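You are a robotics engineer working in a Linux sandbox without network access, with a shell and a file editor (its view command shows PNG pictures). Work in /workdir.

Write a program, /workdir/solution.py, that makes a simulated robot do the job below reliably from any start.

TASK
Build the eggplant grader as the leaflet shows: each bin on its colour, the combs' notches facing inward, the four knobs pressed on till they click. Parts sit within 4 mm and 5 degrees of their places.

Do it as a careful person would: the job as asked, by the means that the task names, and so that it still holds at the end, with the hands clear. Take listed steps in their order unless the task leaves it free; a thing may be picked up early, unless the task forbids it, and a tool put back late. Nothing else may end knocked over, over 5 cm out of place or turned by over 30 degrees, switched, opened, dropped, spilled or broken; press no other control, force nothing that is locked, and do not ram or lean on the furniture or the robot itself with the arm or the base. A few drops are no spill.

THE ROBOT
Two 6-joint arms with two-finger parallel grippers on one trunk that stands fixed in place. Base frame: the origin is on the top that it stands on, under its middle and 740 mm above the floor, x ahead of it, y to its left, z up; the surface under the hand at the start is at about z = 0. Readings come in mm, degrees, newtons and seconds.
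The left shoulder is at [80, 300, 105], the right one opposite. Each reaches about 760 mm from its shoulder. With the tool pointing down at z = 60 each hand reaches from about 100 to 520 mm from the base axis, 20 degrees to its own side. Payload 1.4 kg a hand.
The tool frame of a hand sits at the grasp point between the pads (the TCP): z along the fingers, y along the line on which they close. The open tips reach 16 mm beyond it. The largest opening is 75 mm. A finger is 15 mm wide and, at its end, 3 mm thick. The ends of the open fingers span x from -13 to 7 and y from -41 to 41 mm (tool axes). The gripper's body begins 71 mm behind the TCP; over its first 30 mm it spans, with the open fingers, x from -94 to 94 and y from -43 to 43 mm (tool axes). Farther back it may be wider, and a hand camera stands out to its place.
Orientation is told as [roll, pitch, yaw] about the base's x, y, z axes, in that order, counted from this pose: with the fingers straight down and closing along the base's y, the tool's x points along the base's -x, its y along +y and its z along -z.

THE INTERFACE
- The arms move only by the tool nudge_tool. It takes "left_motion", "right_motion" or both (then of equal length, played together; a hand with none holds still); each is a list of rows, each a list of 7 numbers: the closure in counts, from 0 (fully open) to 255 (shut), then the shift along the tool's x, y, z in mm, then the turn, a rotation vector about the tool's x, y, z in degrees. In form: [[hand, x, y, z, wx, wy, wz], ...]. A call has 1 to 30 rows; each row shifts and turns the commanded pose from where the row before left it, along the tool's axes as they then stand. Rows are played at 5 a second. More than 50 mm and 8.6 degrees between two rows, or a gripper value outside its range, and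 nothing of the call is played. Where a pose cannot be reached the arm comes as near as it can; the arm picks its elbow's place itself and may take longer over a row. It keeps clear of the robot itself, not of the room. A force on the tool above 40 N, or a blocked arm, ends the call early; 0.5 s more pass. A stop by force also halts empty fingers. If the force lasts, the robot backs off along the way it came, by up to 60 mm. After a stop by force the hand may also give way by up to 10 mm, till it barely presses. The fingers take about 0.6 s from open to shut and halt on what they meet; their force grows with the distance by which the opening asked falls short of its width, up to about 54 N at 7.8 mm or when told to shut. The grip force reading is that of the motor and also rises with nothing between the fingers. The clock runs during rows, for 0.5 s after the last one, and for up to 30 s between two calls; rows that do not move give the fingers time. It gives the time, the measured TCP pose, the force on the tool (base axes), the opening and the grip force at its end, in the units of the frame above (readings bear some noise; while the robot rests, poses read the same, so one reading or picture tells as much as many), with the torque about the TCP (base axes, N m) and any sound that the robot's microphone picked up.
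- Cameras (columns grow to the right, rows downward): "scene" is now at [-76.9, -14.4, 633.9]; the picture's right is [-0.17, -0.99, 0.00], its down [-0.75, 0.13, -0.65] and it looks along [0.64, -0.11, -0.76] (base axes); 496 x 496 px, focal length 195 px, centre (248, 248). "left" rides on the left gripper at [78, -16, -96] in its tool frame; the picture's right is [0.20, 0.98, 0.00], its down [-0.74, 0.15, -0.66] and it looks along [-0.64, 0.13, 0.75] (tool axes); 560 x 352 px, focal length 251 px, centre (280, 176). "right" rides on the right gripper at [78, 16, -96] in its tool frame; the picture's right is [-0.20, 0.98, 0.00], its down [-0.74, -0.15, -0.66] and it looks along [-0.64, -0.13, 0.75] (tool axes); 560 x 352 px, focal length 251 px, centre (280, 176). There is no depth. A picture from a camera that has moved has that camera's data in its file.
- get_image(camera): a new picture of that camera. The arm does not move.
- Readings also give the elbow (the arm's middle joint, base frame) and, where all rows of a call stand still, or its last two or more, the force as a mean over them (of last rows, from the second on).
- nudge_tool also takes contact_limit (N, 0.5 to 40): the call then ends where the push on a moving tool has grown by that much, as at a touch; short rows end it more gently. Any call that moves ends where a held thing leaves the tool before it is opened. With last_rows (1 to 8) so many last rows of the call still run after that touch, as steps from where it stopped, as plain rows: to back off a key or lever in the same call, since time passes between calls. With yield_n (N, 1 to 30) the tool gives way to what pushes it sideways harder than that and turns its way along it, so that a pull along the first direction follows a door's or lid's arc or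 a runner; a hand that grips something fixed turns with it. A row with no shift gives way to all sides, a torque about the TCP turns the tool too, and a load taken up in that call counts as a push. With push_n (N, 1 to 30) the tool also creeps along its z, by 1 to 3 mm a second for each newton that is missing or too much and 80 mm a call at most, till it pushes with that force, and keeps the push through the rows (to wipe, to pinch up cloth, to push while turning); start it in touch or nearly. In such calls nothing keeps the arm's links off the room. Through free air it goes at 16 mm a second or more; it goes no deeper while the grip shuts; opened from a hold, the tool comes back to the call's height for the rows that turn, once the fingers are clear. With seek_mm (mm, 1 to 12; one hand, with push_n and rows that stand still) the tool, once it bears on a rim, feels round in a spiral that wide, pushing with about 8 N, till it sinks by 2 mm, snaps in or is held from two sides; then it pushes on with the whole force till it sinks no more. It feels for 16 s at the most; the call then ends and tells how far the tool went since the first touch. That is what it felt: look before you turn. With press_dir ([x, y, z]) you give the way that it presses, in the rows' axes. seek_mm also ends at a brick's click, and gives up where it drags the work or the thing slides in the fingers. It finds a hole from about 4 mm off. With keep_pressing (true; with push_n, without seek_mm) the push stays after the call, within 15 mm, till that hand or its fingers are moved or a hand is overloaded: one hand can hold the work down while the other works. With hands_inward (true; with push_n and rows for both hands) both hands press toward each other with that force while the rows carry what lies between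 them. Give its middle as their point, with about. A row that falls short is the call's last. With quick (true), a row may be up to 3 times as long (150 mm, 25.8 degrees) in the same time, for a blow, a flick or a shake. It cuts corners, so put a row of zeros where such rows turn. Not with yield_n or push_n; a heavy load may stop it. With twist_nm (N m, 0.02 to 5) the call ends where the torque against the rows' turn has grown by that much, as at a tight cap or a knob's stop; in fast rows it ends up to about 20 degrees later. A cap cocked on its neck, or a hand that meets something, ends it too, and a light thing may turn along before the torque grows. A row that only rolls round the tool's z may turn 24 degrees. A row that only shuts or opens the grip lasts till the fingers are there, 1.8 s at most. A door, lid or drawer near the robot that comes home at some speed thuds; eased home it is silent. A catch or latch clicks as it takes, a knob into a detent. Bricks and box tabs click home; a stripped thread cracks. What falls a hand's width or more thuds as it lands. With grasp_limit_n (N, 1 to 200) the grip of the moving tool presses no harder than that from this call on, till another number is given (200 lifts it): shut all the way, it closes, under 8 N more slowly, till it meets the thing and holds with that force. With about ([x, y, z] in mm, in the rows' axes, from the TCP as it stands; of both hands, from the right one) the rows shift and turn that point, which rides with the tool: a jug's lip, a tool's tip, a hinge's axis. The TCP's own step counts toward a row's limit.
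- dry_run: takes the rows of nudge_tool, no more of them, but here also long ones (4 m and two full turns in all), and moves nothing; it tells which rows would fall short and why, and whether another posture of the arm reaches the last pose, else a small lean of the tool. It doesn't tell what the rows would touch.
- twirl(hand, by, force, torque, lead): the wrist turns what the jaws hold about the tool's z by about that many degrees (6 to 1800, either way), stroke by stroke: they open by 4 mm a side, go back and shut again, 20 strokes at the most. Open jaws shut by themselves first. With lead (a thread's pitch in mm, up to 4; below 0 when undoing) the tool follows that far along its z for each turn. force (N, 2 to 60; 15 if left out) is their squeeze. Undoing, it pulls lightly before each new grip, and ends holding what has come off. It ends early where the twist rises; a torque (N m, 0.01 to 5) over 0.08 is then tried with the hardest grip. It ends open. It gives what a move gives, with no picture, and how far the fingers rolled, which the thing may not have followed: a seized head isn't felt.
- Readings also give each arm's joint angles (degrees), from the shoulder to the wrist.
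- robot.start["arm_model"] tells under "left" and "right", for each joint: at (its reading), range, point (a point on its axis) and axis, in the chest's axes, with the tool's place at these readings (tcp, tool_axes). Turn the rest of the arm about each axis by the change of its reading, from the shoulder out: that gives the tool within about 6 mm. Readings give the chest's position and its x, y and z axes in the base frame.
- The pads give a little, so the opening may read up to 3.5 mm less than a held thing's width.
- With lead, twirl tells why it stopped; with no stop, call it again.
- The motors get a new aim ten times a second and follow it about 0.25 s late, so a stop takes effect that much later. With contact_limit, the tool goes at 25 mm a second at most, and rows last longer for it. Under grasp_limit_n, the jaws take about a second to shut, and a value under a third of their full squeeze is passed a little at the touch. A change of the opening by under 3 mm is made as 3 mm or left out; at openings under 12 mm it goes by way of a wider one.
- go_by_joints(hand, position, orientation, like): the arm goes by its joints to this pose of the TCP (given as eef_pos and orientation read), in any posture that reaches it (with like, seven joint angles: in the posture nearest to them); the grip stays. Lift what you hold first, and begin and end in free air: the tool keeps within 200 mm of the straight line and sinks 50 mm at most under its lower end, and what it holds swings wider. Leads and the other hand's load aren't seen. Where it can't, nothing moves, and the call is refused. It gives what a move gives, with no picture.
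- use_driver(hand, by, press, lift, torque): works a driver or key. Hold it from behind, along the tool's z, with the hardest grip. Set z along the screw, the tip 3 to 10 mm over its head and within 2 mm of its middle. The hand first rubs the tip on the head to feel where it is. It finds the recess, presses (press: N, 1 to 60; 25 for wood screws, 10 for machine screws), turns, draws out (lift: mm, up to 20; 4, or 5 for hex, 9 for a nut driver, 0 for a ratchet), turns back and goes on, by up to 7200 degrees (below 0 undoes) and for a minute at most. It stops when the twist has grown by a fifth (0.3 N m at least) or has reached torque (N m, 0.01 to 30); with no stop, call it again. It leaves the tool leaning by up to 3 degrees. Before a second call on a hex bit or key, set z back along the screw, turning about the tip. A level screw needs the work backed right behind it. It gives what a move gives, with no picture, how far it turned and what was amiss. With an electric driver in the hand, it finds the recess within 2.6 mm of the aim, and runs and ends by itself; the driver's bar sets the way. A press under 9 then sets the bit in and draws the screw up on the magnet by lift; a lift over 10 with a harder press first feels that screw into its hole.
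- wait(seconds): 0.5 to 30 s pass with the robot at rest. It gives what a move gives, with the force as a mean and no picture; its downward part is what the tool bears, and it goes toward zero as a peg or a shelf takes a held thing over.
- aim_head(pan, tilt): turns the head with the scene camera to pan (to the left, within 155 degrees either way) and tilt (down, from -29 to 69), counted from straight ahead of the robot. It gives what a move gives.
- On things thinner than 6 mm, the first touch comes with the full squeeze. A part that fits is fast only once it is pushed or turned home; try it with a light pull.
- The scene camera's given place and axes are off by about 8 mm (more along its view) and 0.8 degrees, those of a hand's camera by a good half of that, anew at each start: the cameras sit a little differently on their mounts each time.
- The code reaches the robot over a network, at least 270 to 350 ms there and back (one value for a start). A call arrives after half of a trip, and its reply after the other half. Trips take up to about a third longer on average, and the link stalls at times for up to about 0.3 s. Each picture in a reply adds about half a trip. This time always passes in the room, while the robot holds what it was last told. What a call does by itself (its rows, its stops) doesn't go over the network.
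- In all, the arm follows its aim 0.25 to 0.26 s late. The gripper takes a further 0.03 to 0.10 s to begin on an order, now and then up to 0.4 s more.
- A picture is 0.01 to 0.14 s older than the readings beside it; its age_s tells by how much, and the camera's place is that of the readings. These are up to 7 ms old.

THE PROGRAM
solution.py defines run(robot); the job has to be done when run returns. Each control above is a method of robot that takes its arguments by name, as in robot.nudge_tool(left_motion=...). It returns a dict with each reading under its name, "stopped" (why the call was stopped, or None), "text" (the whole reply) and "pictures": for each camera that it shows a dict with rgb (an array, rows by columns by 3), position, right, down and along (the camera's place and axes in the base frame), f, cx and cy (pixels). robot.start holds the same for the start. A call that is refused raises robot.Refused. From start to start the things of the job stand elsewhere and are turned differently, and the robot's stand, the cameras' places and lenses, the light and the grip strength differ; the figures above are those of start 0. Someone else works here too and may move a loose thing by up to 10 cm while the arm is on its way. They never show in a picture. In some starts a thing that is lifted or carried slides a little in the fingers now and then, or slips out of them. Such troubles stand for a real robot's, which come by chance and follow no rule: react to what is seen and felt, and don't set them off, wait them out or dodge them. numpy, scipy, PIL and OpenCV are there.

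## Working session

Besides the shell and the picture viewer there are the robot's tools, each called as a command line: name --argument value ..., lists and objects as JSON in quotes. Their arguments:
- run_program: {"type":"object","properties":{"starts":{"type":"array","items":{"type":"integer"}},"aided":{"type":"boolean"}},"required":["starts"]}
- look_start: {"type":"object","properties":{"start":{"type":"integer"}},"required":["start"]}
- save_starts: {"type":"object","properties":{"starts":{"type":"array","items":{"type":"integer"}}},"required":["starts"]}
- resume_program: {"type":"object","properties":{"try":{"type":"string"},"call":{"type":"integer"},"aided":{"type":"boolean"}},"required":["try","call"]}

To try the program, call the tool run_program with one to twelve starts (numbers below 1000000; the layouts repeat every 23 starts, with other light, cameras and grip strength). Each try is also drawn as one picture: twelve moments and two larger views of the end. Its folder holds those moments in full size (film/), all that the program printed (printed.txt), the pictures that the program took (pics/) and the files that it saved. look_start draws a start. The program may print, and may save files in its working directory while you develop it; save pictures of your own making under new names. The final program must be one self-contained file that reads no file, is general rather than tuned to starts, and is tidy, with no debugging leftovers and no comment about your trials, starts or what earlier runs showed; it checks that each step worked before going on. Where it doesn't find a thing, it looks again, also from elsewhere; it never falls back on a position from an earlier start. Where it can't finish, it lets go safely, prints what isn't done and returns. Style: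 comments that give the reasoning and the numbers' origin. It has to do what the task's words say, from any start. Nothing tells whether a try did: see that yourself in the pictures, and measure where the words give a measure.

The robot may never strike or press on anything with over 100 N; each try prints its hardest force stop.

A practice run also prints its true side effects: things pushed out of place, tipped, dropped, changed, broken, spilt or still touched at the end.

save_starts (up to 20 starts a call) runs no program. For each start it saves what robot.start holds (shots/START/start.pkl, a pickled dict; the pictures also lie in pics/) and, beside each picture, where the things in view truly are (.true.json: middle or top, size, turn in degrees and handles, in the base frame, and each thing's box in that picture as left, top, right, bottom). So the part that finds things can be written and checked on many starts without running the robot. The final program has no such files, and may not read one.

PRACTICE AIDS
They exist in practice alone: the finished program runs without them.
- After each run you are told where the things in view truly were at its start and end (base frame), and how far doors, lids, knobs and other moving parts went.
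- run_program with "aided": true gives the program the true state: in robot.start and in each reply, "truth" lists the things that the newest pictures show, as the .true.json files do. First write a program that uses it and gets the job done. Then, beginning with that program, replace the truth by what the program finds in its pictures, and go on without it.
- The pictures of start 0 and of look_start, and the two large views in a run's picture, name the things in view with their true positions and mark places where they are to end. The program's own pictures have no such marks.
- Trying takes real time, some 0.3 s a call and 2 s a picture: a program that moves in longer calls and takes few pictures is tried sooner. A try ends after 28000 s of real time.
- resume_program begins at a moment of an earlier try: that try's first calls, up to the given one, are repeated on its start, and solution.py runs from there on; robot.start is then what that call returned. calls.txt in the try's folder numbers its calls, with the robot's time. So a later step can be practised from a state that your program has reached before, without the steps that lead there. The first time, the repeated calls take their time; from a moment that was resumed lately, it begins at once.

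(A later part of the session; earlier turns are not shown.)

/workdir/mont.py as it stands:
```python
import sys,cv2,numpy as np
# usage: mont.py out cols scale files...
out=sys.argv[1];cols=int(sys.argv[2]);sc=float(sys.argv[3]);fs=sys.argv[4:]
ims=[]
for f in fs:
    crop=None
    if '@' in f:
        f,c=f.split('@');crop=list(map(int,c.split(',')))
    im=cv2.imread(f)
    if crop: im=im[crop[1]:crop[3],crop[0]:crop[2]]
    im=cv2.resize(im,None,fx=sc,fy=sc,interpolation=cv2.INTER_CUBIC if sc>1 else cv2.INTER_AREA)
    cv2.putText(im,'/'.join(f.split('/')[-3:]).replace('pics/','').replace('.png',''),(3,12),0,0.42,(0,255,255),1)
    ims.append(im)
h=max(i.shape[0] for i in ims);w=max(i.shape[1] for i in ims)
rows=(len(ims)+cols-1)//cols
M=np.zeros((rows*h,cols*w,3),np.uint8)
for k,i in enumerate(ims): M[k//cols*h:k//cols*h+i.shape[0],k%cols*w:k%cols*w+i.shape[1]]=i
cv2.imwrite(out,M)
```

View /workdir/v/b.png

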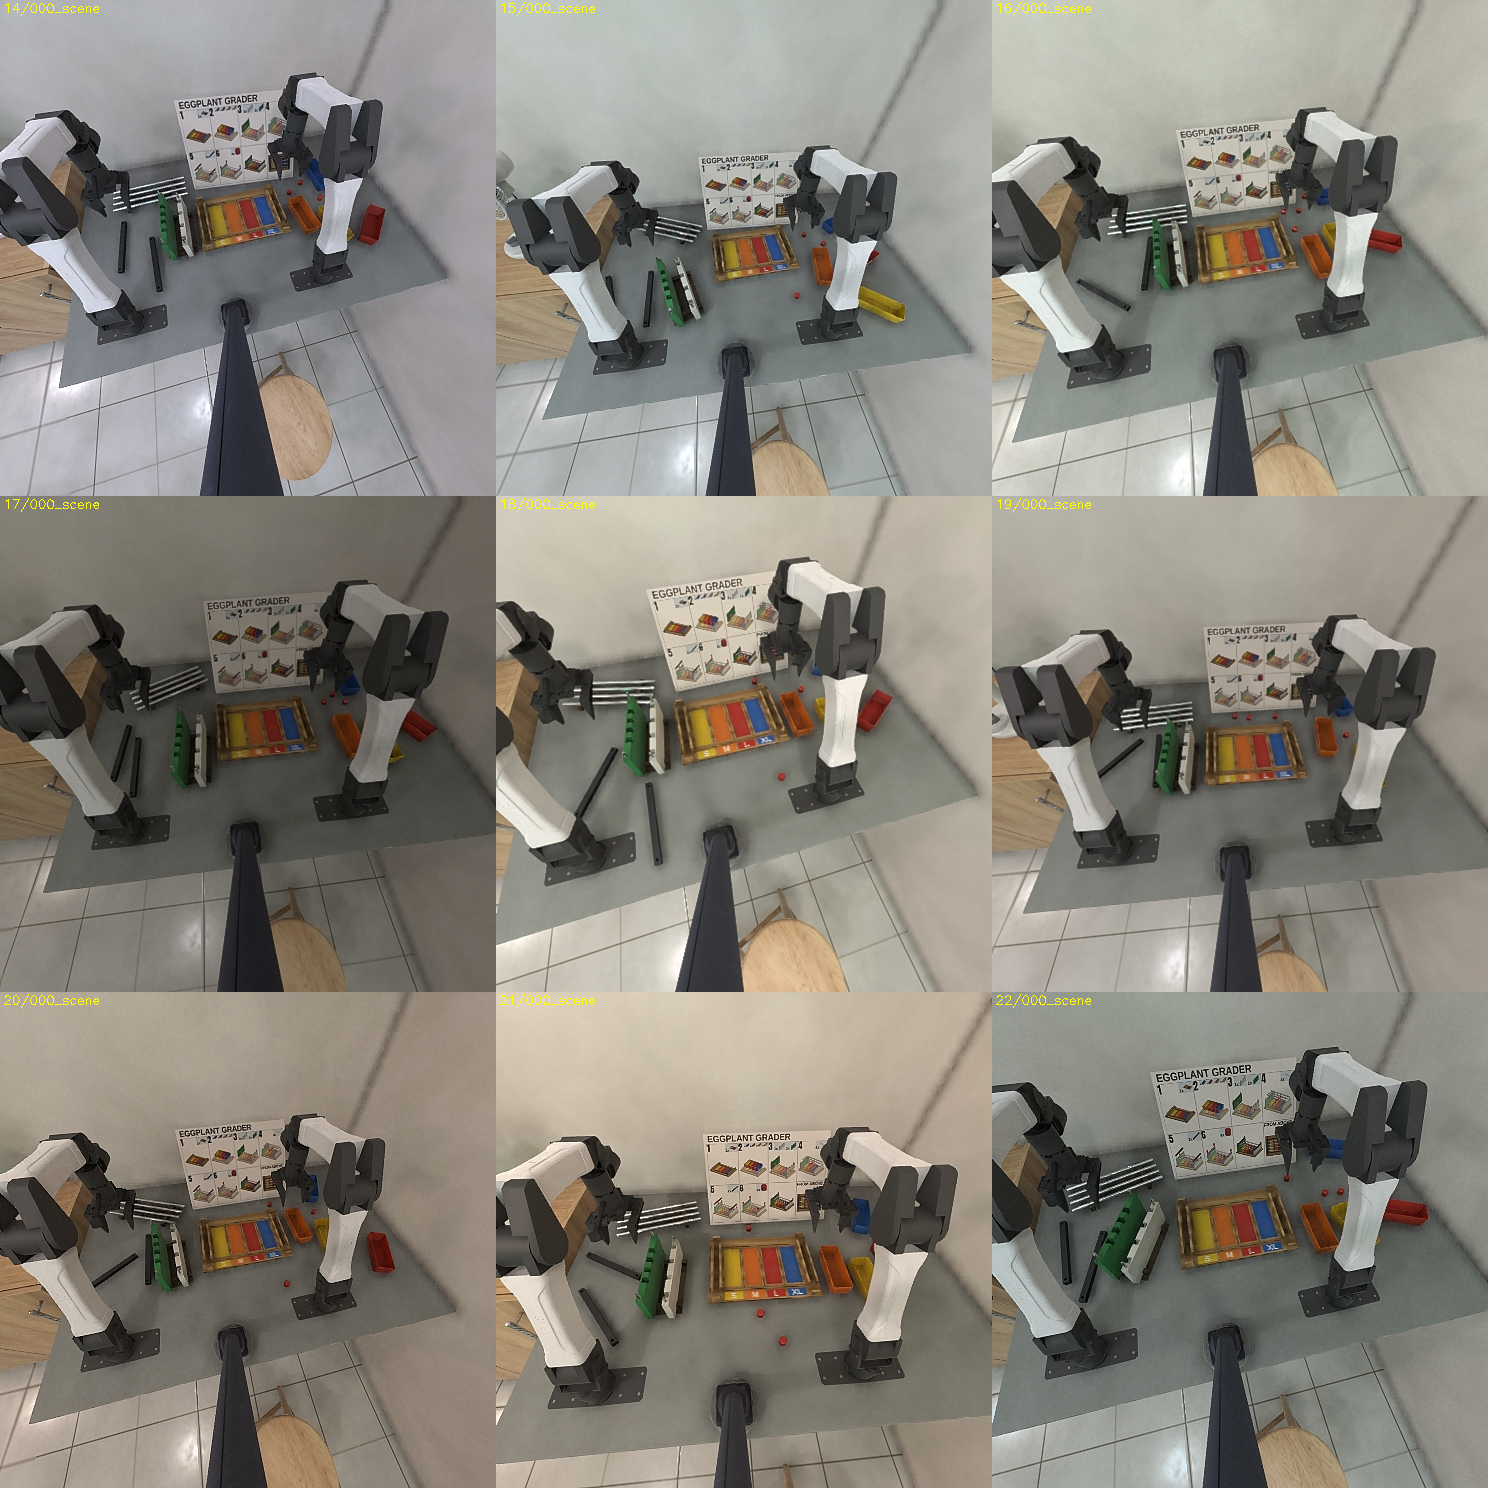

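```bash
cd /workdir; mkdir -p dev; cat > dev/x_base.py <<'E'
import numpy as np, cv2, pickle, time, os
from scipy.spatial.transform import Rotation as Rot
R0=np.diag([-1.,1,-1])
def ori2R(o): return Rot.from_euler('xyz',o,degrees=True).as_matrix()@R0
def R2ori(R): return Rot.from_matrix(R@R0.T).as_euler('xyz',degrees=True)
class Arm:
    def __init__(s,robot,hand):
        s.r=robot;s.h=hand;s.last=robot.start;s.grip=0
        s.p,s.R=s.meas()
    def meas(s):
        return np.array(s.last[s.h+'_eef_pos']),ori2R(s.last[s.h+'_orientation'])
    def move(s,p,R,step=40,astep=8,still=0,**kw):
        p=np.array(p,float)
        rv=Rot.from_matrix(s.R.T@R).as_rotvec()
        n=max(1,int(np.ceil(max(np.linalg.norm(p-s.p)/step,np.degrees(np.linalg.norm(rv))/astep))))
        rows=[];Rc=s.R
        for i in range(n):
            rows.append([s.grip,*(Rc.T@(p-s.p)/n),*np.degrees(rv/n)])
            Rc=Rc@Rot.from_rotvec(rv/n).as_matrix()
        rows+=[[s.grip,0,0,0,0,0,0]]*still
        rows=[[float(x) for x in r] for r in rows]
        for k in range(0,len(rows),30):
            s.last=s.r.nudge_tool(**{s.h+'_motion':rows[k:k+30]},**kw)
        s.p,s.R=p,R
        m,Rm=s.meas()
        print(s.h,'cmd',p.round(1),R2ori(R).round(1),'meas',m,R2ori(Rm).round(1),'F',s.last[s.h+'_wrist_force'],'q',s.last[s.h+'_joint angles'],s.last['stopped'],list(s.last['pictures']),s.last['t'])
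        return s.last
E
cat dev/x_base.py > solution.py; cat >> solution.py <<'E'
def run(robot):
    print(os.getcwd(), dir(robot))
    L=Arm(robot,'left');R=Arm(robot,'right')
    r=R.move([400,-300,220],ori2R([0,0,0]))
    print(r['text']); print(r.keys())
    R.move([400,-300,220],ori2R([0,0,0]))
    R.move([400,-300,220],ori2R([0,0,0]))
    L.move([400,300,240],ori2R([0,0,0]))
    r=robot.get_image(camera='right');print(r['text'],r.keys())
    R.move([430,-200,200],ori2R([0,-15,0]));robot.get_image(camera='right')
    R.move([500,-200,170],ori2R([0,-20,0]));robot.get_image(camera='right')
    R.move([500,-60,170],ori2R([0,-20,0]));robot.get_image(camera='right')
    R.move([480,-130,120],ori2R([0,-5,0]));robot.get_image(camera='right')
    R.move([350,-130,150],ori2R([0,20,0]));robot.get_image(camera='right')
    R.move([330,-130,80],ori2R([0,20,0]));robot.get_image(camera='right')
    R.move([330,-20,80],ori2R([0,20,0]));robot.get_image(camera='right')
    R.move([330,-230,80],ori2R([0,20,0]));robot.get_image(camera='right')
    R.move([330,-400,200],ori2R([0,0,0]));robot.get_image(camera='right')
    L.move([260,150,200],ori2R([0,0,0]));robot.get_image(camera='left')
    L.move([300,200,180],ori2R([0,0,-90]));robot.get_image(camera='left')
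    L.move([300,100,180],ori2R([0,0,90]));robot.get_image(camera='left')
    L.move([300,250,180],ori2R([0,0,0]));robot.get_image(camera='left')
    L.move([500,250,100],ori2R([0,0,0]));robot.get_image(camera='left')
    print(robot.dry_run(left_motion=[[0,0,0,-400,0,0,0]]))
E
```

```text
(no output)
```

run_program --starts '[0]' --aided true

```text
start 0: the program ran to its end; ended at 42 s after 34 calls; force stops 3, the hardest at 40 N; side effects: gr rod0 is still touched; picture: runs/004_start0/film.png
truly, at the start (base frame, mm): grader base middle [340.0, -113.0, 16.0], turned -90.0 degrees; size bin middle [221.0, -436.0, 20.0], turned 83.0 degrees; size bin middle [313.0, -337.0, 20.0], turned -99.0 degrees; size bin middle [372.0, -554.0, 20.0], turned -86.0 degrees; size bin middle [535.0, -525.0, 20.0], turned 28.0 degrees; tall comb middle [294.0, 179.0, 72.0], turned -82.0 degrees; keeper bar middle [291.0, 252.0, 7.0], turned -93.0 degrees; short comb middle [302.0, 125.0, 60.0], turned -82.0 degrees; keeper bar middle [228.0, 321.0, 7.0], turned 79.0 degrees; grading rod middle [522.0, 238.0, 18.0], turned 176.0 degrees; grading rod middle [553.0, 236.0, 18.0], turned 176.0 degrees; grading rod middle [584.0, 234.0, 18.0], turned 176.0 degrees; grading rod middle [615.0, 232.0, 18.0], turned 176.0 degrees; push knob middle [490.0, -319.0, 9.0], turned 126.0 degrees; push knob middle [240.0, -563.0, 9.0], turned 131.0 degrees; push knob middle [489.0, -131.0, 9.0], turned 65.0 degrees
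truly, at the end (base frame, mm): grader base middle [343.0, -152.0, 16.0], turned -94.0 degrees; size bin middle [221.0, -436.0, 20.0], turned 83.0 degrees; size bin middle [312.0, -342.0, 20.0], turned -95.0 degrees; size bin middle [372.0, -554.0, 20.0], turned -86.0 degrees; size bin middle [535.0, -525.0, 20.0], turned 28.0 degrees; tall comb middle [308.0, 92.0, 72.0], turned -85.0 degrees; keeper bar middle [291.0, 252.0, 7.0], turned -93.0 degrees; short comb middle [305.0, 47.0, 60.0], turned -84.0 degrees; keeper bar middle [228.0, 321.0, 7.0], turned 79.0 degrees; grading rod middle [564.0, 234.0, 18.0], turned -2.0 degrees; grading rod middle [595.0, 233.0, 18.0], turned 178.0 degrees; grading rod middle [626.0, 232.0, 18.0], turned 178.0 degrees; grading rod middle [657.0, 230.0, 18.0], turned 178.0 degrees; push knob middle [490.0, -319.0, 9.0], turned 126.0 degrees; push knob middle [489.0, -131.0, 9.0], turned 65.0 degrees; push knob middle [497.0, -242.0, 9.0], turned -43.0 degrees
 at the shoulder); short by 369.0 mm and 0.0 degrees; no clear posture reaches the last pose from here)', 'left hand would fall short': 'row 1 (row 1: joint 4 at its end (1 is at the shoulder); short by 369.0 mm and 0.0 degrees; no clear posture reaches the last pose from here)', 'truth': [{'name': 'grader base', 'centre': [343.0, -152.0, 16.0], 'size': [326.0, 228.0, 32.0], 'yaw': -94.0, 'tilt': 0, 'foot_top_z': [0.0, 32.0]}, {'name': 'size bin', 'centre': [221.0, -436.0, 20.0], 'size': [56.0, 151.0, 40.0], 'yaw': 83.0, 'tilt': 0, 'foot_top_z': [0.0, 40.0]}, {'name': 'size bin', 'centre': [312.0, -342.0, 20.0], 'size': [56.0, 151.0, 40.0], 'yaw': -95.0, 'tilt': 0, 'foot_top_z': [0.0, 40.0]}, {'name': 'size bin', 'centre': [372.0, -554.0, 20.0], 'size': [56.0, 151.0, 40.0],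 'yaw': -86.0, 'tilt': 0, 'foot_top_z': [0.0, 40.0]}, {'name': 'size bin', 'centre': [535.0, -525.0, 20.0], 'size': [56.0, 151.0, 40.0], 'yaw': 28.0, 'tilt': 0, 'foot_top_z': [0.0, 40.0]}, {'name': 'tall comb', 'centre': [308.0, 92.0, 72.0], 'size': [16.0, 208.0, 128.0], 'yaw': -85.0, 'tilt': 10, 'foot_top_z': [8.0, 137.0]}, {'name': 'keeper bar', 'centre': [291.0, 252.0, 7.0], 'size': [16.0, 208.0, 14.0], 'yaw': -93.0, 'tilt': 0, 'foot_top_z': [0.0, 14.0]}, {'name': 'short comb', 'centre': [305.0, 47.0, 60.0], 'size': [16.0, 208.0, 104.0], 'yaw': -84.0, 'tilt': 0, 'foot_top_z': [8.0, 112.0]}, {'name': 'keeper bar', 'centre': [228.0, 321.0, 7.0], 'size': [16.0, 208.0, 14.0], 'yaw': 79.0, 'tilt': 0, 'foot_top_z': [0.0, 14.0]}, {'name': 'grading rod', 'centre': [563.0, 235.0, 18.0], 'size': [10.0, 10.0, 286.0], 'yaw': -3.0, 'tilt': 90, 'foot_top_z': [12.0, 24.0]}, {'name': 'grading rod', 'centre': [593.0, 233.0, 18.0], 'size': [10.0, 10.0, 286.0], 'yaw': 177.0, 'tilt': 90, 'foot_top_z': [12.0, 24.0]}, {'name': 'grading rod', 'centre': [625.0, 232.0, 18.0], 'size': [10.0, 10.0, 286.0], 'yaw': 177.0, 'tilt': 90, 'foot_top_z': [12.0, 24.0]}, {'name': 'grading rod', 'centre': [656.0, 230.0, 18.0], 'size': [10.0, 10.0, 286.0], 'yaw': 177.0, 'tilt': 90, 'foot_top_z': [12.0, 24.0]}, {'name': 'push knob', 'centre': [490.0, -319.0, 9.0], 'size': [19.0, 19.0, 18.0], 'yaw': 126.0, 'tilt': 0, 'foot_top_z': [0.0, 19.0]}, {'name': 'push knob', 'centre': [240.0, -563.0, 9.0], 'size': [19.0, 19.0, 18.0], 'yaw': 131.0, 'tilt': 0, 'foot_top_z': [0.0, 19.0]}, {'name': 'push knob', 'centre': [489.0, -131.0, 9.0], 'size': [19.0, 19.0, 18.0], 'yaw': 65.0, 'tilt': 0, 'foot_top_z': [0.0, 19.0]}], 'pictures': {}}
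```

```bash
cd /workdir; ls runs/004_start0 runs/004_start0/pics | head -90; cut -c1-330 runs/004_start0/printed.txt | head -90; head -20 runs/004_start0/calls.txt | cut -c1-200
```

```text
runs/004_start0:
calls.txt
film
film.png
pics
printed.txt
solution.py

runs/004_start0/pics:
000_left.json
000_left.png
000_right.json
000_right.png
000_scene.json
000_scene.png
005_right.json
005_right.png
008_right.json
008_right.png
010_right.json
010_right.png
012_right.json
012_right.png
015_right.json
015_right.png
017_right.json
017_right.png
019_right.json
019_right.png
022_right.json
022_right.png
024_right.json
024_right.png
026_right.json
026_right.png
029_left.json
029_left.png
032_left.json
032_left.png
035_left.json
035_left.png
037_left.json
037_left.png
040_left.json
040_left.png
/workdir/runs/004_start0 ['Refused', '__class__', '__delattr__', '__dict__', '__dir__', '__doc__', '__eq__', '__firstlineno__', '__format__', '__ge__', '__getattr__', '__getattribute__', '__getstate__', '__gt__', '__hash__', '__init__', '__init_subclass__', '__le__', '__lt__', '__module__', '__ne__', '__new__', '__reduce__', '__
right cmd [ 400. -300.  220.] [0. 0. 0.] meas [ 397.6 -296.4  149.3] [0.3 0.4 0.1] F [1.7, 0.2, 0.7] q [0.4, 26.0, 0.0, 67.1, 87.4, 89.7, 0.3] None [] 1.0
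t: 1.0
left_eef_pos: [397.2, 296.4, 106.4]
left_orientation: [-0.3, 0.8, 0.0]
left_wrist_force: [-0.7, 0.4, 0.0]
left_ft_torque: [0.01, 0.0, 0.02]
left_width: 75.0
left_finger_force: 0.0
left_joint angles: [0.4, 25.2, 0.0, 78.0, 77.6, 89.7, 0.4]
left_elbow: [191.9, 299.0, 343.9]
right_eef_pos: [397.6, -296.4, 149.3]
right_orientation: [0.3, 0.4, 0.1]
right_wrist_force: [1.7, 0.2, 0.7]
right_ft_torque: [-0.02, 0.02, 0.02]
right_width: 75.0
right_finger_force: 0.1
right_joint angles: [0.4, 26.0, 0.0, 67.1, 87.4, 89.7, 0.3]
right_elbow: [195.9, -299.0, 342.0]
right hand out of reach, approached as far as the arm can: row 1 (row 1: joint 4 at its end (1 is at the shoulder); short by 4.0 mm and 0.0 degrees)
right joints allow a turn about the tool's z of: [120.0, -120.0]
chest position: [-0.0, 0.1, 104.9]
chest axes: [[1.0, 0.0, 0.0], [0.0, 1.0, 0.0], [0.0, 0.0, 1.0]]
head pan, tilt: [-9.8, 49.5]
dict_keys(['stopped', 'text', 't', 'left_eef_pos', 'left_orientation', 'left_wrist_force', 'left_ft_torque', 'left_width', 'left_finger_force', 'left_joint angles', 'left_elbow', 'right_eef_pos', 'right_orientation', 'right_wrist_force', 'right_ft_torque', 'right_width', 'right_finger_force', 'right_joint angles', 'right_elbow',
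right cmd [ 400. -300.  220.] [0. 0. 0.] meas [ 397.5 -296.7  149.1] [0.2 0.5 0.1] F [0.2, -0.1, 0.6] q [0.4, 26.0, 0.0, 67.1, 87.4, 89.8, 0.3] None [] 2.0
right cmd [ 400. -300.  220.] [0. 0. 0.] meas [ 397.5 -296.7  149.1] [0.2 0.5 0.1] F [0.3, -0.1, 0.8] q [0.4, 26.0, 0.0, 67.0, 87.4, 89.8, 0.3] None [] 3.1
left cmd [400. 300. 240.] [0. 0. 0.] meas [417.9 296.7 148. ] [-0.3 -4.3 -0. ] F [-0.2, 0.0, -1.7] q [0.4, 26.1, 0.0, 66.5, 83.1, 89.7, 0.3] None [] 4.4
taken dict_keys(['stopped', 'text', 'taken', 'truth', 'pictures'])
right cmd [ 430. -200.  200.] [  0. -15.   0.] meas [ 427.1 -198.3  130.3] [  0.4 -13.9   0.4] F [2.0, 0.5, 1.4] q [15.2, 21.0, 0.0, 77.5, 67.9, 93.1, 14.4] None [] 6.3
right cmd [ 500. -200.  170.] [  0. -20.   0.] meas [ 493.3 -196.3  100.4] [  0.6 -18.9   0.2] F [-4.4, -0.3, -0.9] q [13.6, 31.5, 0.0, 69.6, 60.4, 93.7, 12.7] None [] 7.9
right cmd [500. -60. 170.] [  0. -20.   0.] meas [497.7 -58.2 102. ] [  0.5 -19.5  -0.2] F [0.3, 0.6, 0.0] q [29.6, 50.0, 0.0, 37.8, 74.9, 99.1, 28.3] None [] 10.0
right cmd [ 480. -130.  120.] [ 0. -5.  0.] meas [ 477.2 -125.8   53.5] [ 0.3 -5.   0. ] F [-4.4, -1.8, -0.7] q [21.2, 49.7, 0.0, 49.3, 76.2, 91.5, 21.2] None [] 11.9
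right cmd [ 350. -130.  150.] [ 0. 20.  0.] meas [ 386.9 -128.1   67.9] [ 0.2 12.8  0.2] F [1.9, 0.7, 1.1] q [22.9, 44.3, 0.0, 59.8, 87.7, 85.0, 22.1] None [] 13.8
right cmd [ 330. -130.   80.] [ 0. 20.  0.] meas [ 376.5 -130.4   32.4] [ 0.1 13.6  0.2] F [-2.5, -1.3, -0.6] q [23.1, 43.1, 0.0, 70.2, 79.2, 84.7, 22.3] stopped in row 2 (right hand): the force on the tool passed its limit at 40 N (the readings are from after the stop); the commanded pose is now the measured one [] 15.6
right cmd [330. -20.  80.] [ 0. 20.  0.] meas [374.6 -34.5  33.1] [ 0.1 12.9  0.5] F [2.8, 0.9, -0.3] q [34.0, 55.4, 0.0, 47.6, 87.8, 82.8, 32.8] None [] 17.5
right cmd [ 330. -230.   80.] [ 0. 20.  0.] meas [ 385.6 -167.6   34.6] [ 5.  10.4 -0.3] F [1.0, -0.8, 0.5] q [16.4, 37.3, 0.0, 78.5, 72.8, 82.2, 16.6] stopped in row 6 (right hand): the force on the tool passed its limit at 40 N (the readings are from after the stop); the commanded pose is now the measured one [] 20.0
right cmd [ 330. -400.  200.] [0. 0. 0.] meas [ 364.1 -347.1  138.1] [ 3.9 -9.  -1.9] F [-0.7, 0.2, -0.3] q [-10.4, 9.7, 0.0, 90.3, 71.7, 84.8, -8.5] None [] 22.4
left cmd [260. 150. 200.] [0. 0. 0.] meas [288.9 153.7  99.5] [ 0.7 -5.8  0.4] F [3.8, 0.6, 2.4] q [30.0, 4.0, 0.0, 105.5, 65.8, 93.5, 30.3] None [] 25.1
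left cmd [300. 200. 180.] [  0.   0. -90.] meas [325.1 195.5  79.3] [  4.6  -0.1 -89.9] F [-0.5, 0.6, -0.9] q [30.5, 4.3, 0.0, 110.7, 61.0, 92.3, -59.5] None [] 28.8
left cmd [300. 100. 180.] [ 0.  0. 90.] meas [325.2 101.5  79.9] [-4.1 -0.5 86.3] F [2.4, -0.9, 0.3] q [31.2, 6.0, 0.0, 108.7, 61.9, 92.3, 117.5] None [] 34.7
left cmd [300. 250. 180.] [0. 0. 0.] meas [335.6 248.4  78.8] [ 0.  -4.6 -3.7] F [-2.0, 0.3, -0.6] q [9.9, 7.9, 0.0, 106.0, 61.5, 90.5, 6.2] None [] 38.4
left cmd [500. 250. 100.] [0. 0. 0.] meas [554.6 230.9  48.2] [ -0.6 -11.8  -2.5] F [-4.8, -0.4, 1.6] q [7.7, 58.9, 0.0, 33.3, 76.1, 90.4, 5.0] stopped in row 6 (left hand): the force on the tool passed its limit at 40 N (the readings are from after the stop); the commanded pose is now the measured one [] 41.2
{'stopped': None, 'text': 'left hand would fall short: row 1 (row 1: joint 4 at its end (1 is at the shoulder); short by 369.0 mm and 0.0 degrees; no clear posture reaches the last pose from here)', 'left hand would fall short': 'row 1 (row 1: joint 4 at its end (1 is at the shoulder); short by 369.0 mm and 0.0 degrees; no clear
1 1.0 s nudge_tool
2 2.0 s nudge_tool
3 3.1 s nudge_tool
4 4.4 s nudge_tool
5 4.7 s get_image
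6 6.3 s nudge_tool
7 6.6 s get_image
8 7.9 s nudge_tool
9 8.2 s get_image
10 10.0 s nudge_tool
11 10.3 s get_image
12 11.9 s nudge_tool
13 12.3 s get_image
14 13.8 s nudge_tool
15 14.2 s get_image
16 15.6 s nudge_tool
17 15.9 s get_image
18 17.5 s nudge_tool
19 17.8 s get_image
20 20.0 s nudge_tool
```

View /workdir/runs/004_start0/film.png

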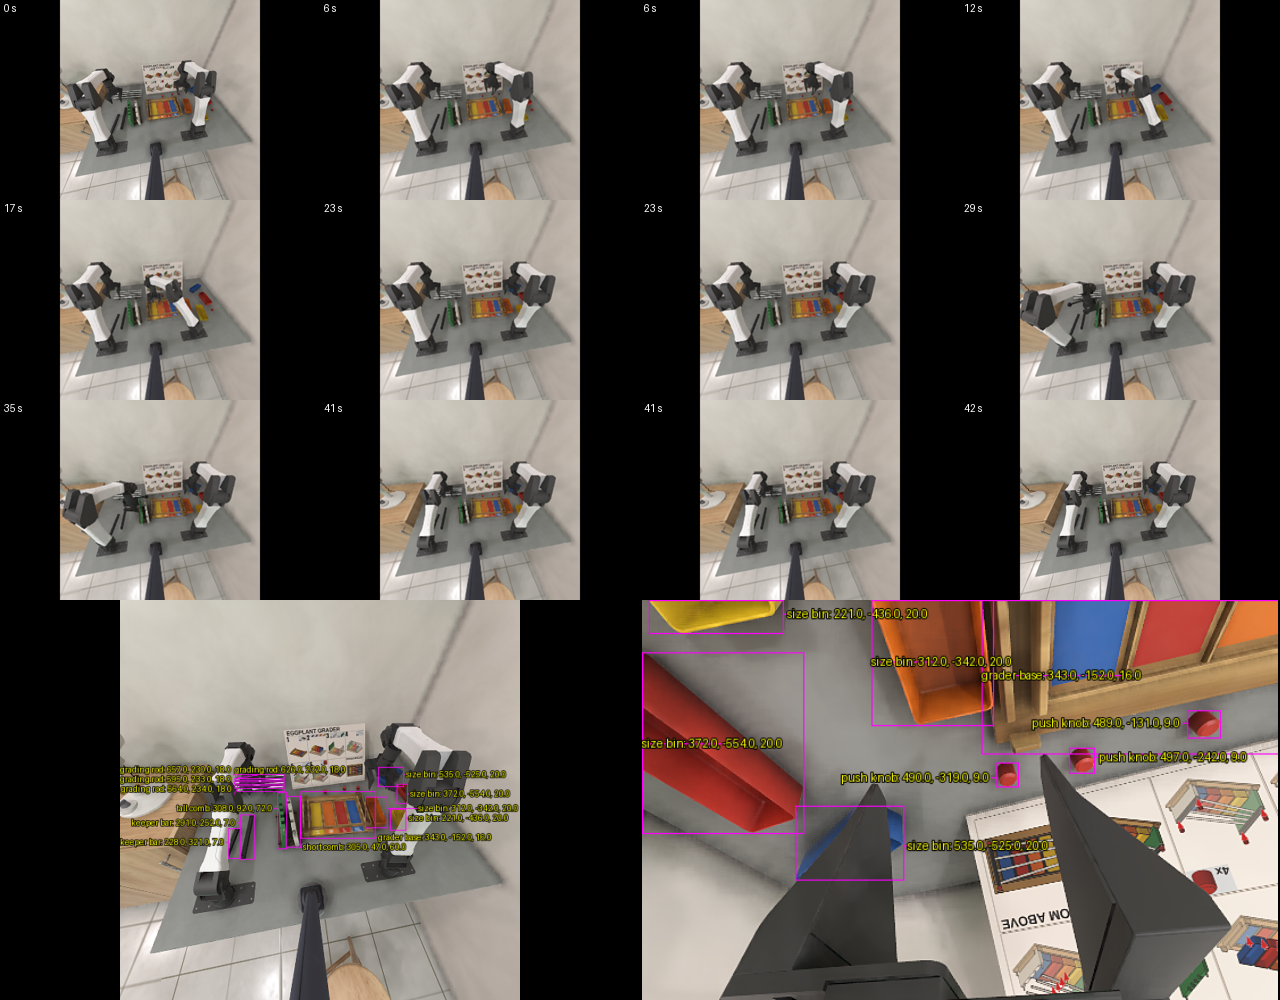

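```bash
cd /workdir; python3 - <<'E'
import cv2,numpy as np
ims=[cv2.rotate(cv2.imread(f'runs/004_start0/pics/{n}_right.png'),cv2.ROTATE_180) for n in ['010','012']]
cv2.imwrite('v/a.png',cv2.resize(np.vstack(ims),None,fx=2.2,fy=2.2,interpolation=cv2.INTER_CUBIC))
E
python3 mont.py v/b.png 3 1 runs/004_start0/pics/{005,015,017,019,022,026}_right.png runs/004_start0/pics/{029,032,035,037,040}_left.png
```

```text
(no output)
```

View /workdir/v/a.png

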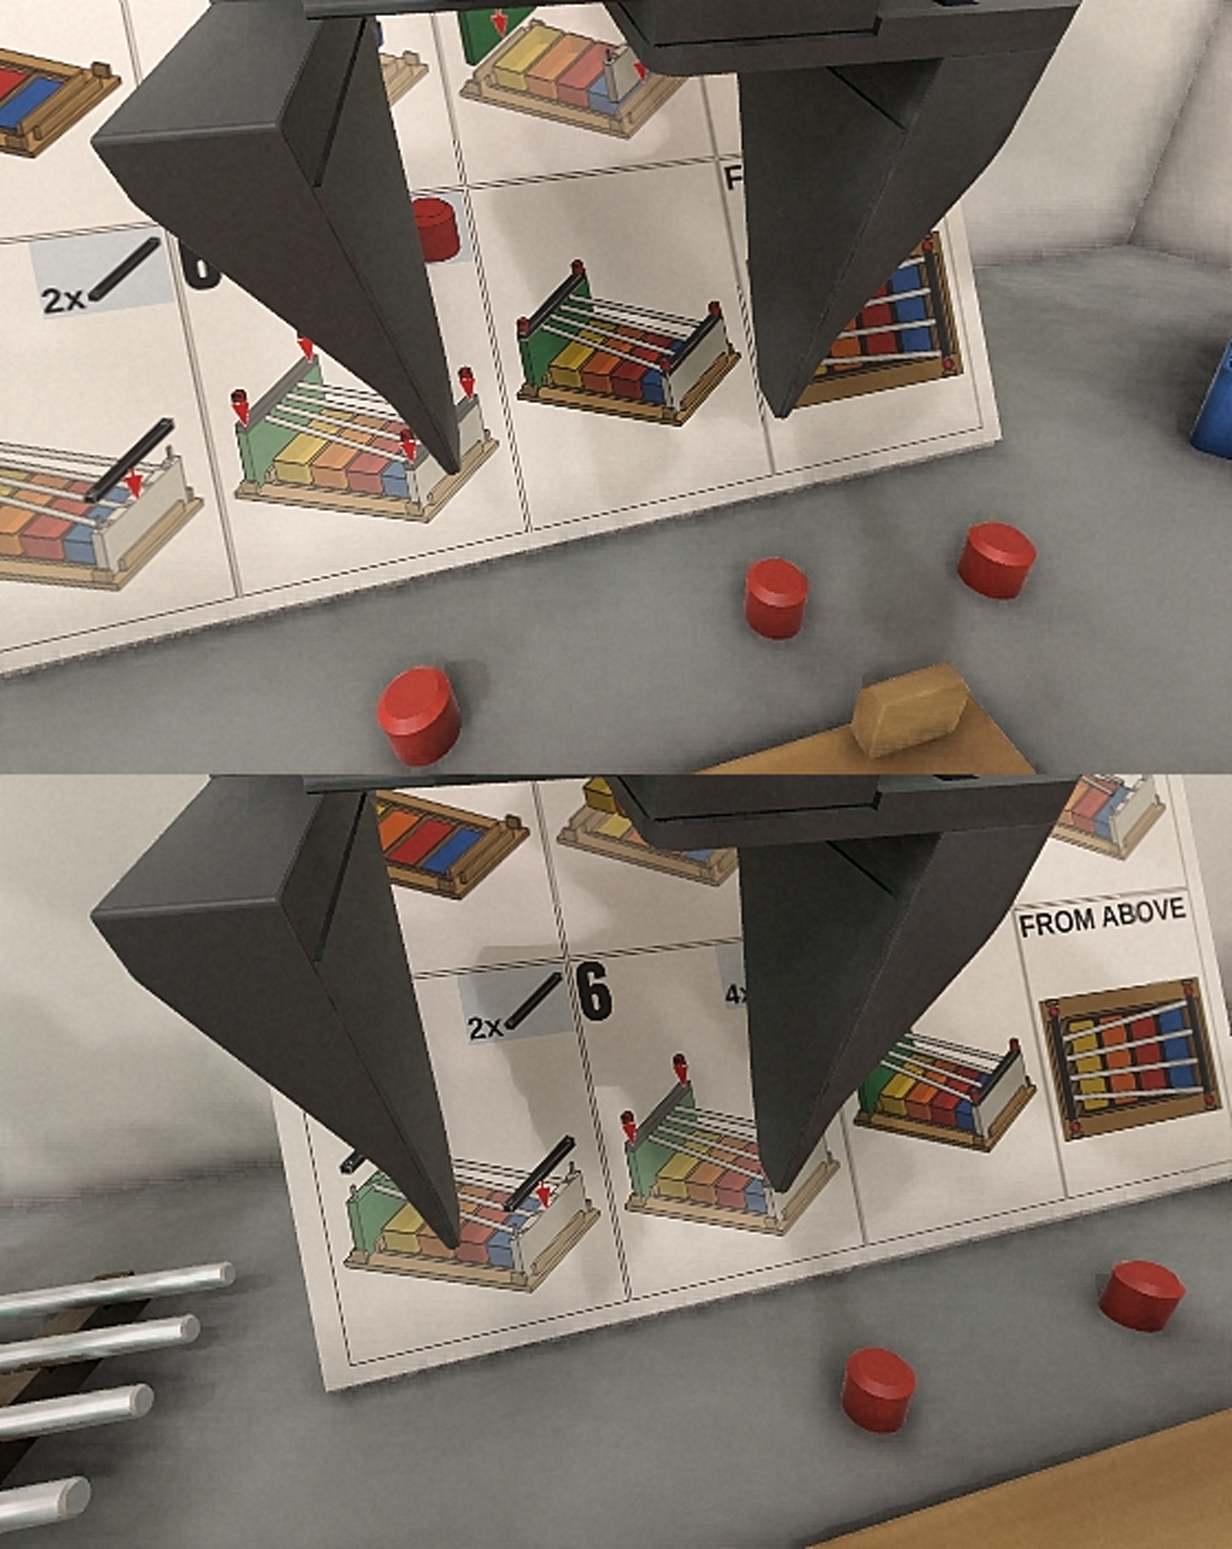

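View /workdir/v/b.png

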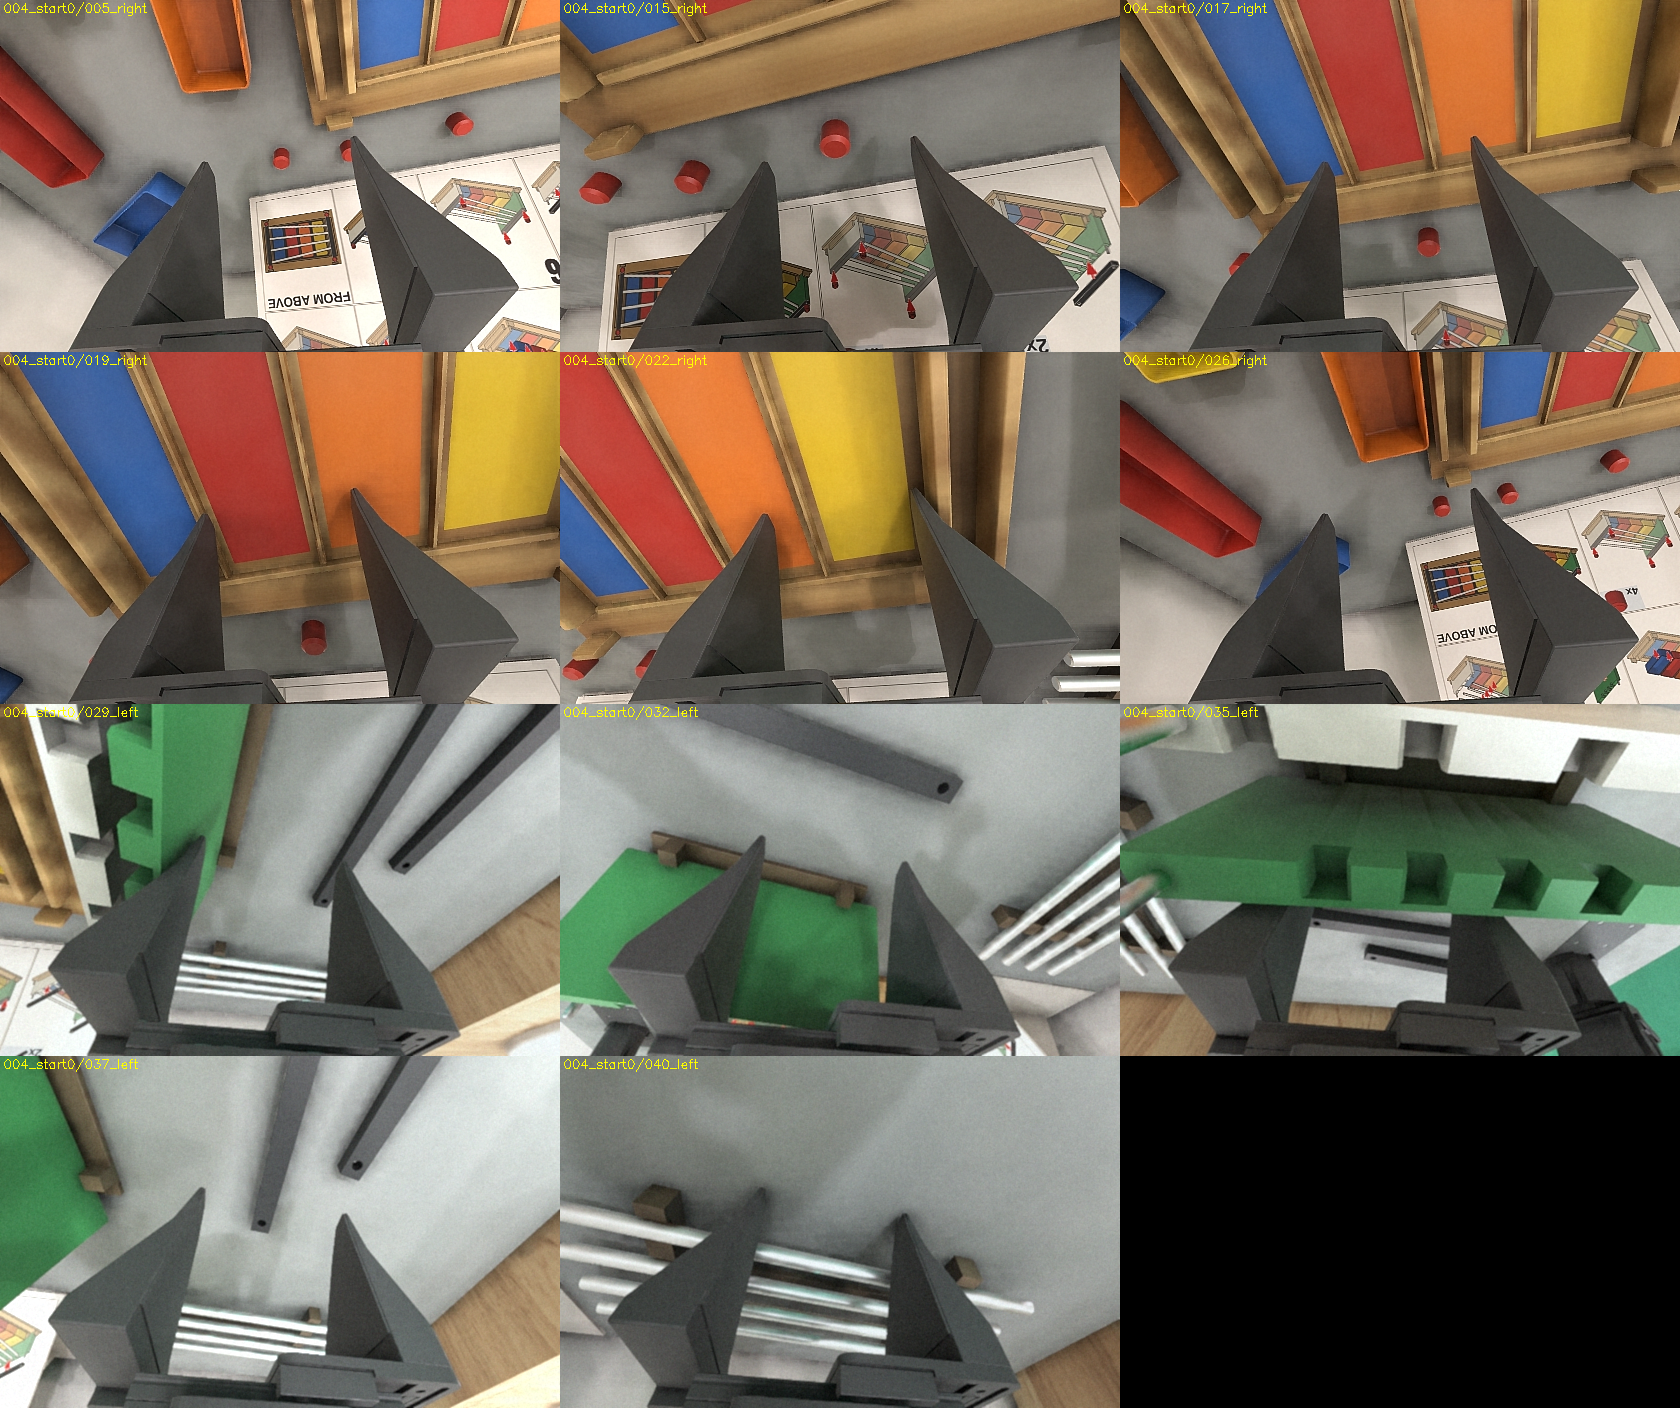

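```bash
cd /workdir; cat > dev/t_kin0.py <<'E'
import pickle,numpy as np
from scipy.spatial.transform import Rotation as Rot
np.set_printoptions(precision=3,suppress=True,linewidth=150)
for h in ['left','right']:
  A=[]
  for s in range(23):
    d=pickle.load(open(f'shots/{s}/start.pkl','rb'))
    m=d['arm_model'][h]
    P=np.array(m['point']);ax=np.array(m['axis']);q=np.array(m['at']);tcp=np.array(m['tcp']);T=np.array(m['tool_axes']).T
    ref=np.array([0,0,0,90,90,90,0.])
    for i in [0,1,3,4,5,6]:
        R=Rot.from_rotvec(ax[i]/np.linalg.norm(ax[i])*np.radians(ref[i]-q[i])).as_matrix()
        for j in range(i+1,7):
            P[j]=P[i]+R@(P[j]-P[i]);ax[j]=R@ax[j]
        tcp=P[i]+R@(tcp-P[i]);T=R@T
    A.append(np.vstack([P,ax,tcp,T]))
  A=np.array(A)
  print(h);print(np.hstack([A.mean(0),A.std(0)]))
for s in range(23):
    d=pickle.load(open(f'shots/{s}/start.pkl','rb'))
    print(s,d['chest position'],d['left_eef_pos'],d['left_orientation'],d['right_eef_pos'],d['right_orientation'],d['pictures']['left']['f'],d['pictures']['right']['f'])
E
python3 dev/t_kin0.py
```

```text
left
[[ 60.    300.    -40.9     0.      0.      0.   ]
 [ 80.001 299.954  -0.      0.      0.031   0.   ]
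 [ 80.001 299.954  -0.      0.      0.031   0.   ]
 [ 79.983 299.978 264.04    0.023   0.028   0.023]
 [324.983 299.965 324.02    0.03    0.033   0.029]
 [364.482 299.989 250.037   0.03    0.031   0.035]
 [324.984 300.007 214.729   0.028   0.031   0.035]
 [  0.      0.     -1.      0.      0.      0.   ]
 [  0.      1.      0.      0.      0.      0.   ]
 [  0.      0.      0.      0.      0.      0.   ]
 [  0.      1.      0.      0.      0.      0.   ]
 [  0.      1.      0.      0.      0.      0.   ]
 [  1.     -0.      0.      0.      0.      0.   ]
 [ -0.      0.      1.      0.      0.      0.   ]
 [280.989 299.998  83.728   0.034   0.034   0.027]
 [ -1.      0.      0.      0.      0.      0.   ]
 [  0.      1.     -0.      0.      0.      0.   ]
 [ -0.     -0.     -1.      0.      0.      0.   ]]
right
[[  60.    -300.     -40.9      0.       0.       0.   ]
 [  80.001 -299.957   -0.       0.005    0.029    0.   ]
 [  80.001 -299.957   -0.       0.005    0.029    0.   ]
 [  79.993 -299.973  264.037    0.028    0.032    0.022]
 [ 324.986 -299.987  324.032    0.037    0.028    0.037]
 [ 364.489 -299.994  250.043    0.029    0.037    0.03 ]
 [ 324.991 -300.007  214.745    0.031    0.037    0.032]
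 [   0.       0.       1.       0.       0.       0.   ]
 [   0.       1.       0.       0.       0.       0.   ]
 [   0.       0.       0.       0.       0.       0.   ]
 [   0.       1.      -0.       0.       0.       0.   ]
 [   0.       1.      -0.       0.       0.       0.   ]
 [  -1.       0.       0.       0.       0.       0.   ]
 [  -0.       0.      -1.       0.       0.       0.   ]
 [ 280.999 -300.007   83.74     0.034    0.024    0.033]
 [  -1.       0.      -0.       0.       0.       0.   ]
 [   0.       1.       0.       0.       0.       0.   ]
 [   0.       0.      -1.       0.       0.       0.   ]]
0 [-0.0, 0.1, 104.9] [397.1, 296.6, 106.4] [-0.3, 0.8, 0.0] [396.7, -296.9, 121.9] [0.2, 1.5, 0.1] 251.0 251.0
1 [-0.1, 0.1, 105.0] [397.4, 296.7, 119.9] [-0.3, 0.7, 0.0] [397.3, -296.6, 121.8] [0.3, 1.3, 0.0] 251.0 251.0
2 [0.0, 0.1, 105.0] [395.6, 296.4, 117.1] [-0.3, 1.1, 0.0] [397.8, -296.7, 121.9] [0.3, 1.3, -0.1] 251.0 251.0
3 [-0.1, 0.0, 105.0] [397.2, 296.6, 116.7] [-0.3, 0.7, 0.0] [397.6, -297.0, 121.6] [0.2, 1.3, 0.0] 251.0 251.0
4 [0.1, -0.0, 105.1] [396.2, 296.5, 117.1] [-0.2, 0.9, 0.0] [253.9, -482.7, 121.6] [-0.3, 0.3, 0.0] 251.0 251.0
5 [-0.1, -0.0, 105.1] [396.3, 296.6, 116.8] [-0.2, 0.8, -0.1] [396.9, -296.6, 122.0] [0.3, 1.4, 0.0] 251.0 251.0
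6 [0.1, -0.1, 104.9] [397.0, 296.9, 108.5] [-0.2, 0.8, 0.0] [398.4, -296.6, 122.9] [0.2, 0.8, 0.0] 251.0 251.0
7 [-0.0, -0.1, 104.7] [396.7, 296.7, 129.1] [-0.2, 0.9, 0.0] [397.4, -297.0, 123.9] [0.3, 0.8, 0.0] 251.0 251.0
8 [0.1, 0.1, 105.0] [396.1, 297.1, 114.6] [-0.2, 0.8, 0.1] [398.0, -296.3, 121.2] [0.3, 1.2, 0.1] 251.0 251.0
9 [-0.1, -0.0, 105.1] [397.4, 296.6, 125.8] [-0.2, 0.8, 0.0] [396.3, -296.4, 108.1] [0.3, 0.8, 0.0] 251.0 251.0
10 [-0.1, 0.0, 105.0] [395.9, 296.8, 117.1] [-0.2, 1.0, 0.0] [396.5, -296.6, 122.4] [0.2, 1.4, 0.2] 251.0 251.0
11 [-0.0, 0.1, 105.0] [398.4, 296.4, 122.1] [-0.2, 0.6, 0.0] [396.8, -296.9, 126.8] [0.2, 1.2, -0.2] 251.0 251.0
12 [-0.0, -0.1, 105.0] [394.6, 296.9, 119.2] [-0.2, 1.1, 0.1] [396.8, -296.3, 121.9] [0.2, 1.5, 0.0] 251.0 251.0
13 [0.1, -0.0, 104.9] [396.7, 296.5, 116.4] [-0.2, 0.8, 0.0] [227.9, -505.0, 121.4] [-0.5, 0.3, -0.1] 251.0 251.0
14 [0.2, 0.2, 105.1] [398.4, 296.7, 116.3] [-0.3, 0.6, 0.0] [397.1, -296.4, 121.9] [0.2, 1.4, 0.0] 251.0 251.0
15 [0.0, -0.1, 105.2] [396.3, 297.0, 117.3] [-0.2, 1.0, 0.1] [396.3, -297.1, 122.5] [0.1, 1.4, 0.0] 251.0 251.0
16 [-0.1, 0.1, 104.9] [396.7, 296.7, 117.3] [-0.3, 0.9, 0.0] [398.4, -296.3, 121.9] [0.2, 1.0, 0.2] 251.0 251.0
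17 [-0.0, -0.1, 104.9] [395.4, 296.4, 117.3] [-0.2, 1.1, 0.0] [396.7, -297.0, 121.8] [0.2, 1.6, 0.0] 251.0 251.0
18 [0.2, 0.0, 104.9] [394.7, 296.9, 117.3] [-0.2, 1.3, 0.0] [397.4, -296.6, 121.7] [0.4, 1.3, 0.7] 251.0 251.0
19 [-0.2, -0.1, 105.0] [397.5, 296.3, 107.7] [-0.3, 0.7, 0.0] [396.4, -296.6, 122.0] [0.2, 1.5, 0.0] 251.0 251.0
20 [0.0, 0.2, 104.9] [397.4, 297.0, 124.3] [-0.2, 0.7, 0.1] [394.8, -296.6, 123.8] [0.1, 1.7, 0.0] 251.0 251.0
21 [0.2, -0.1, 105.0] [396.1, 296.7, 116.6] [-0.2, 0.9, 0.0] [396.4, -296.4, 121.7] [0.2, 1.4, 0.1] 251.0 251.0
22 [0.1, 0.0, 105.1] [398.7, 297.1, 116.8] [-0.2, 0.4, 0.1] [395.2, -296.9, 122.9] [0.3, 1.7, 0.1] 251.0 251.0
```

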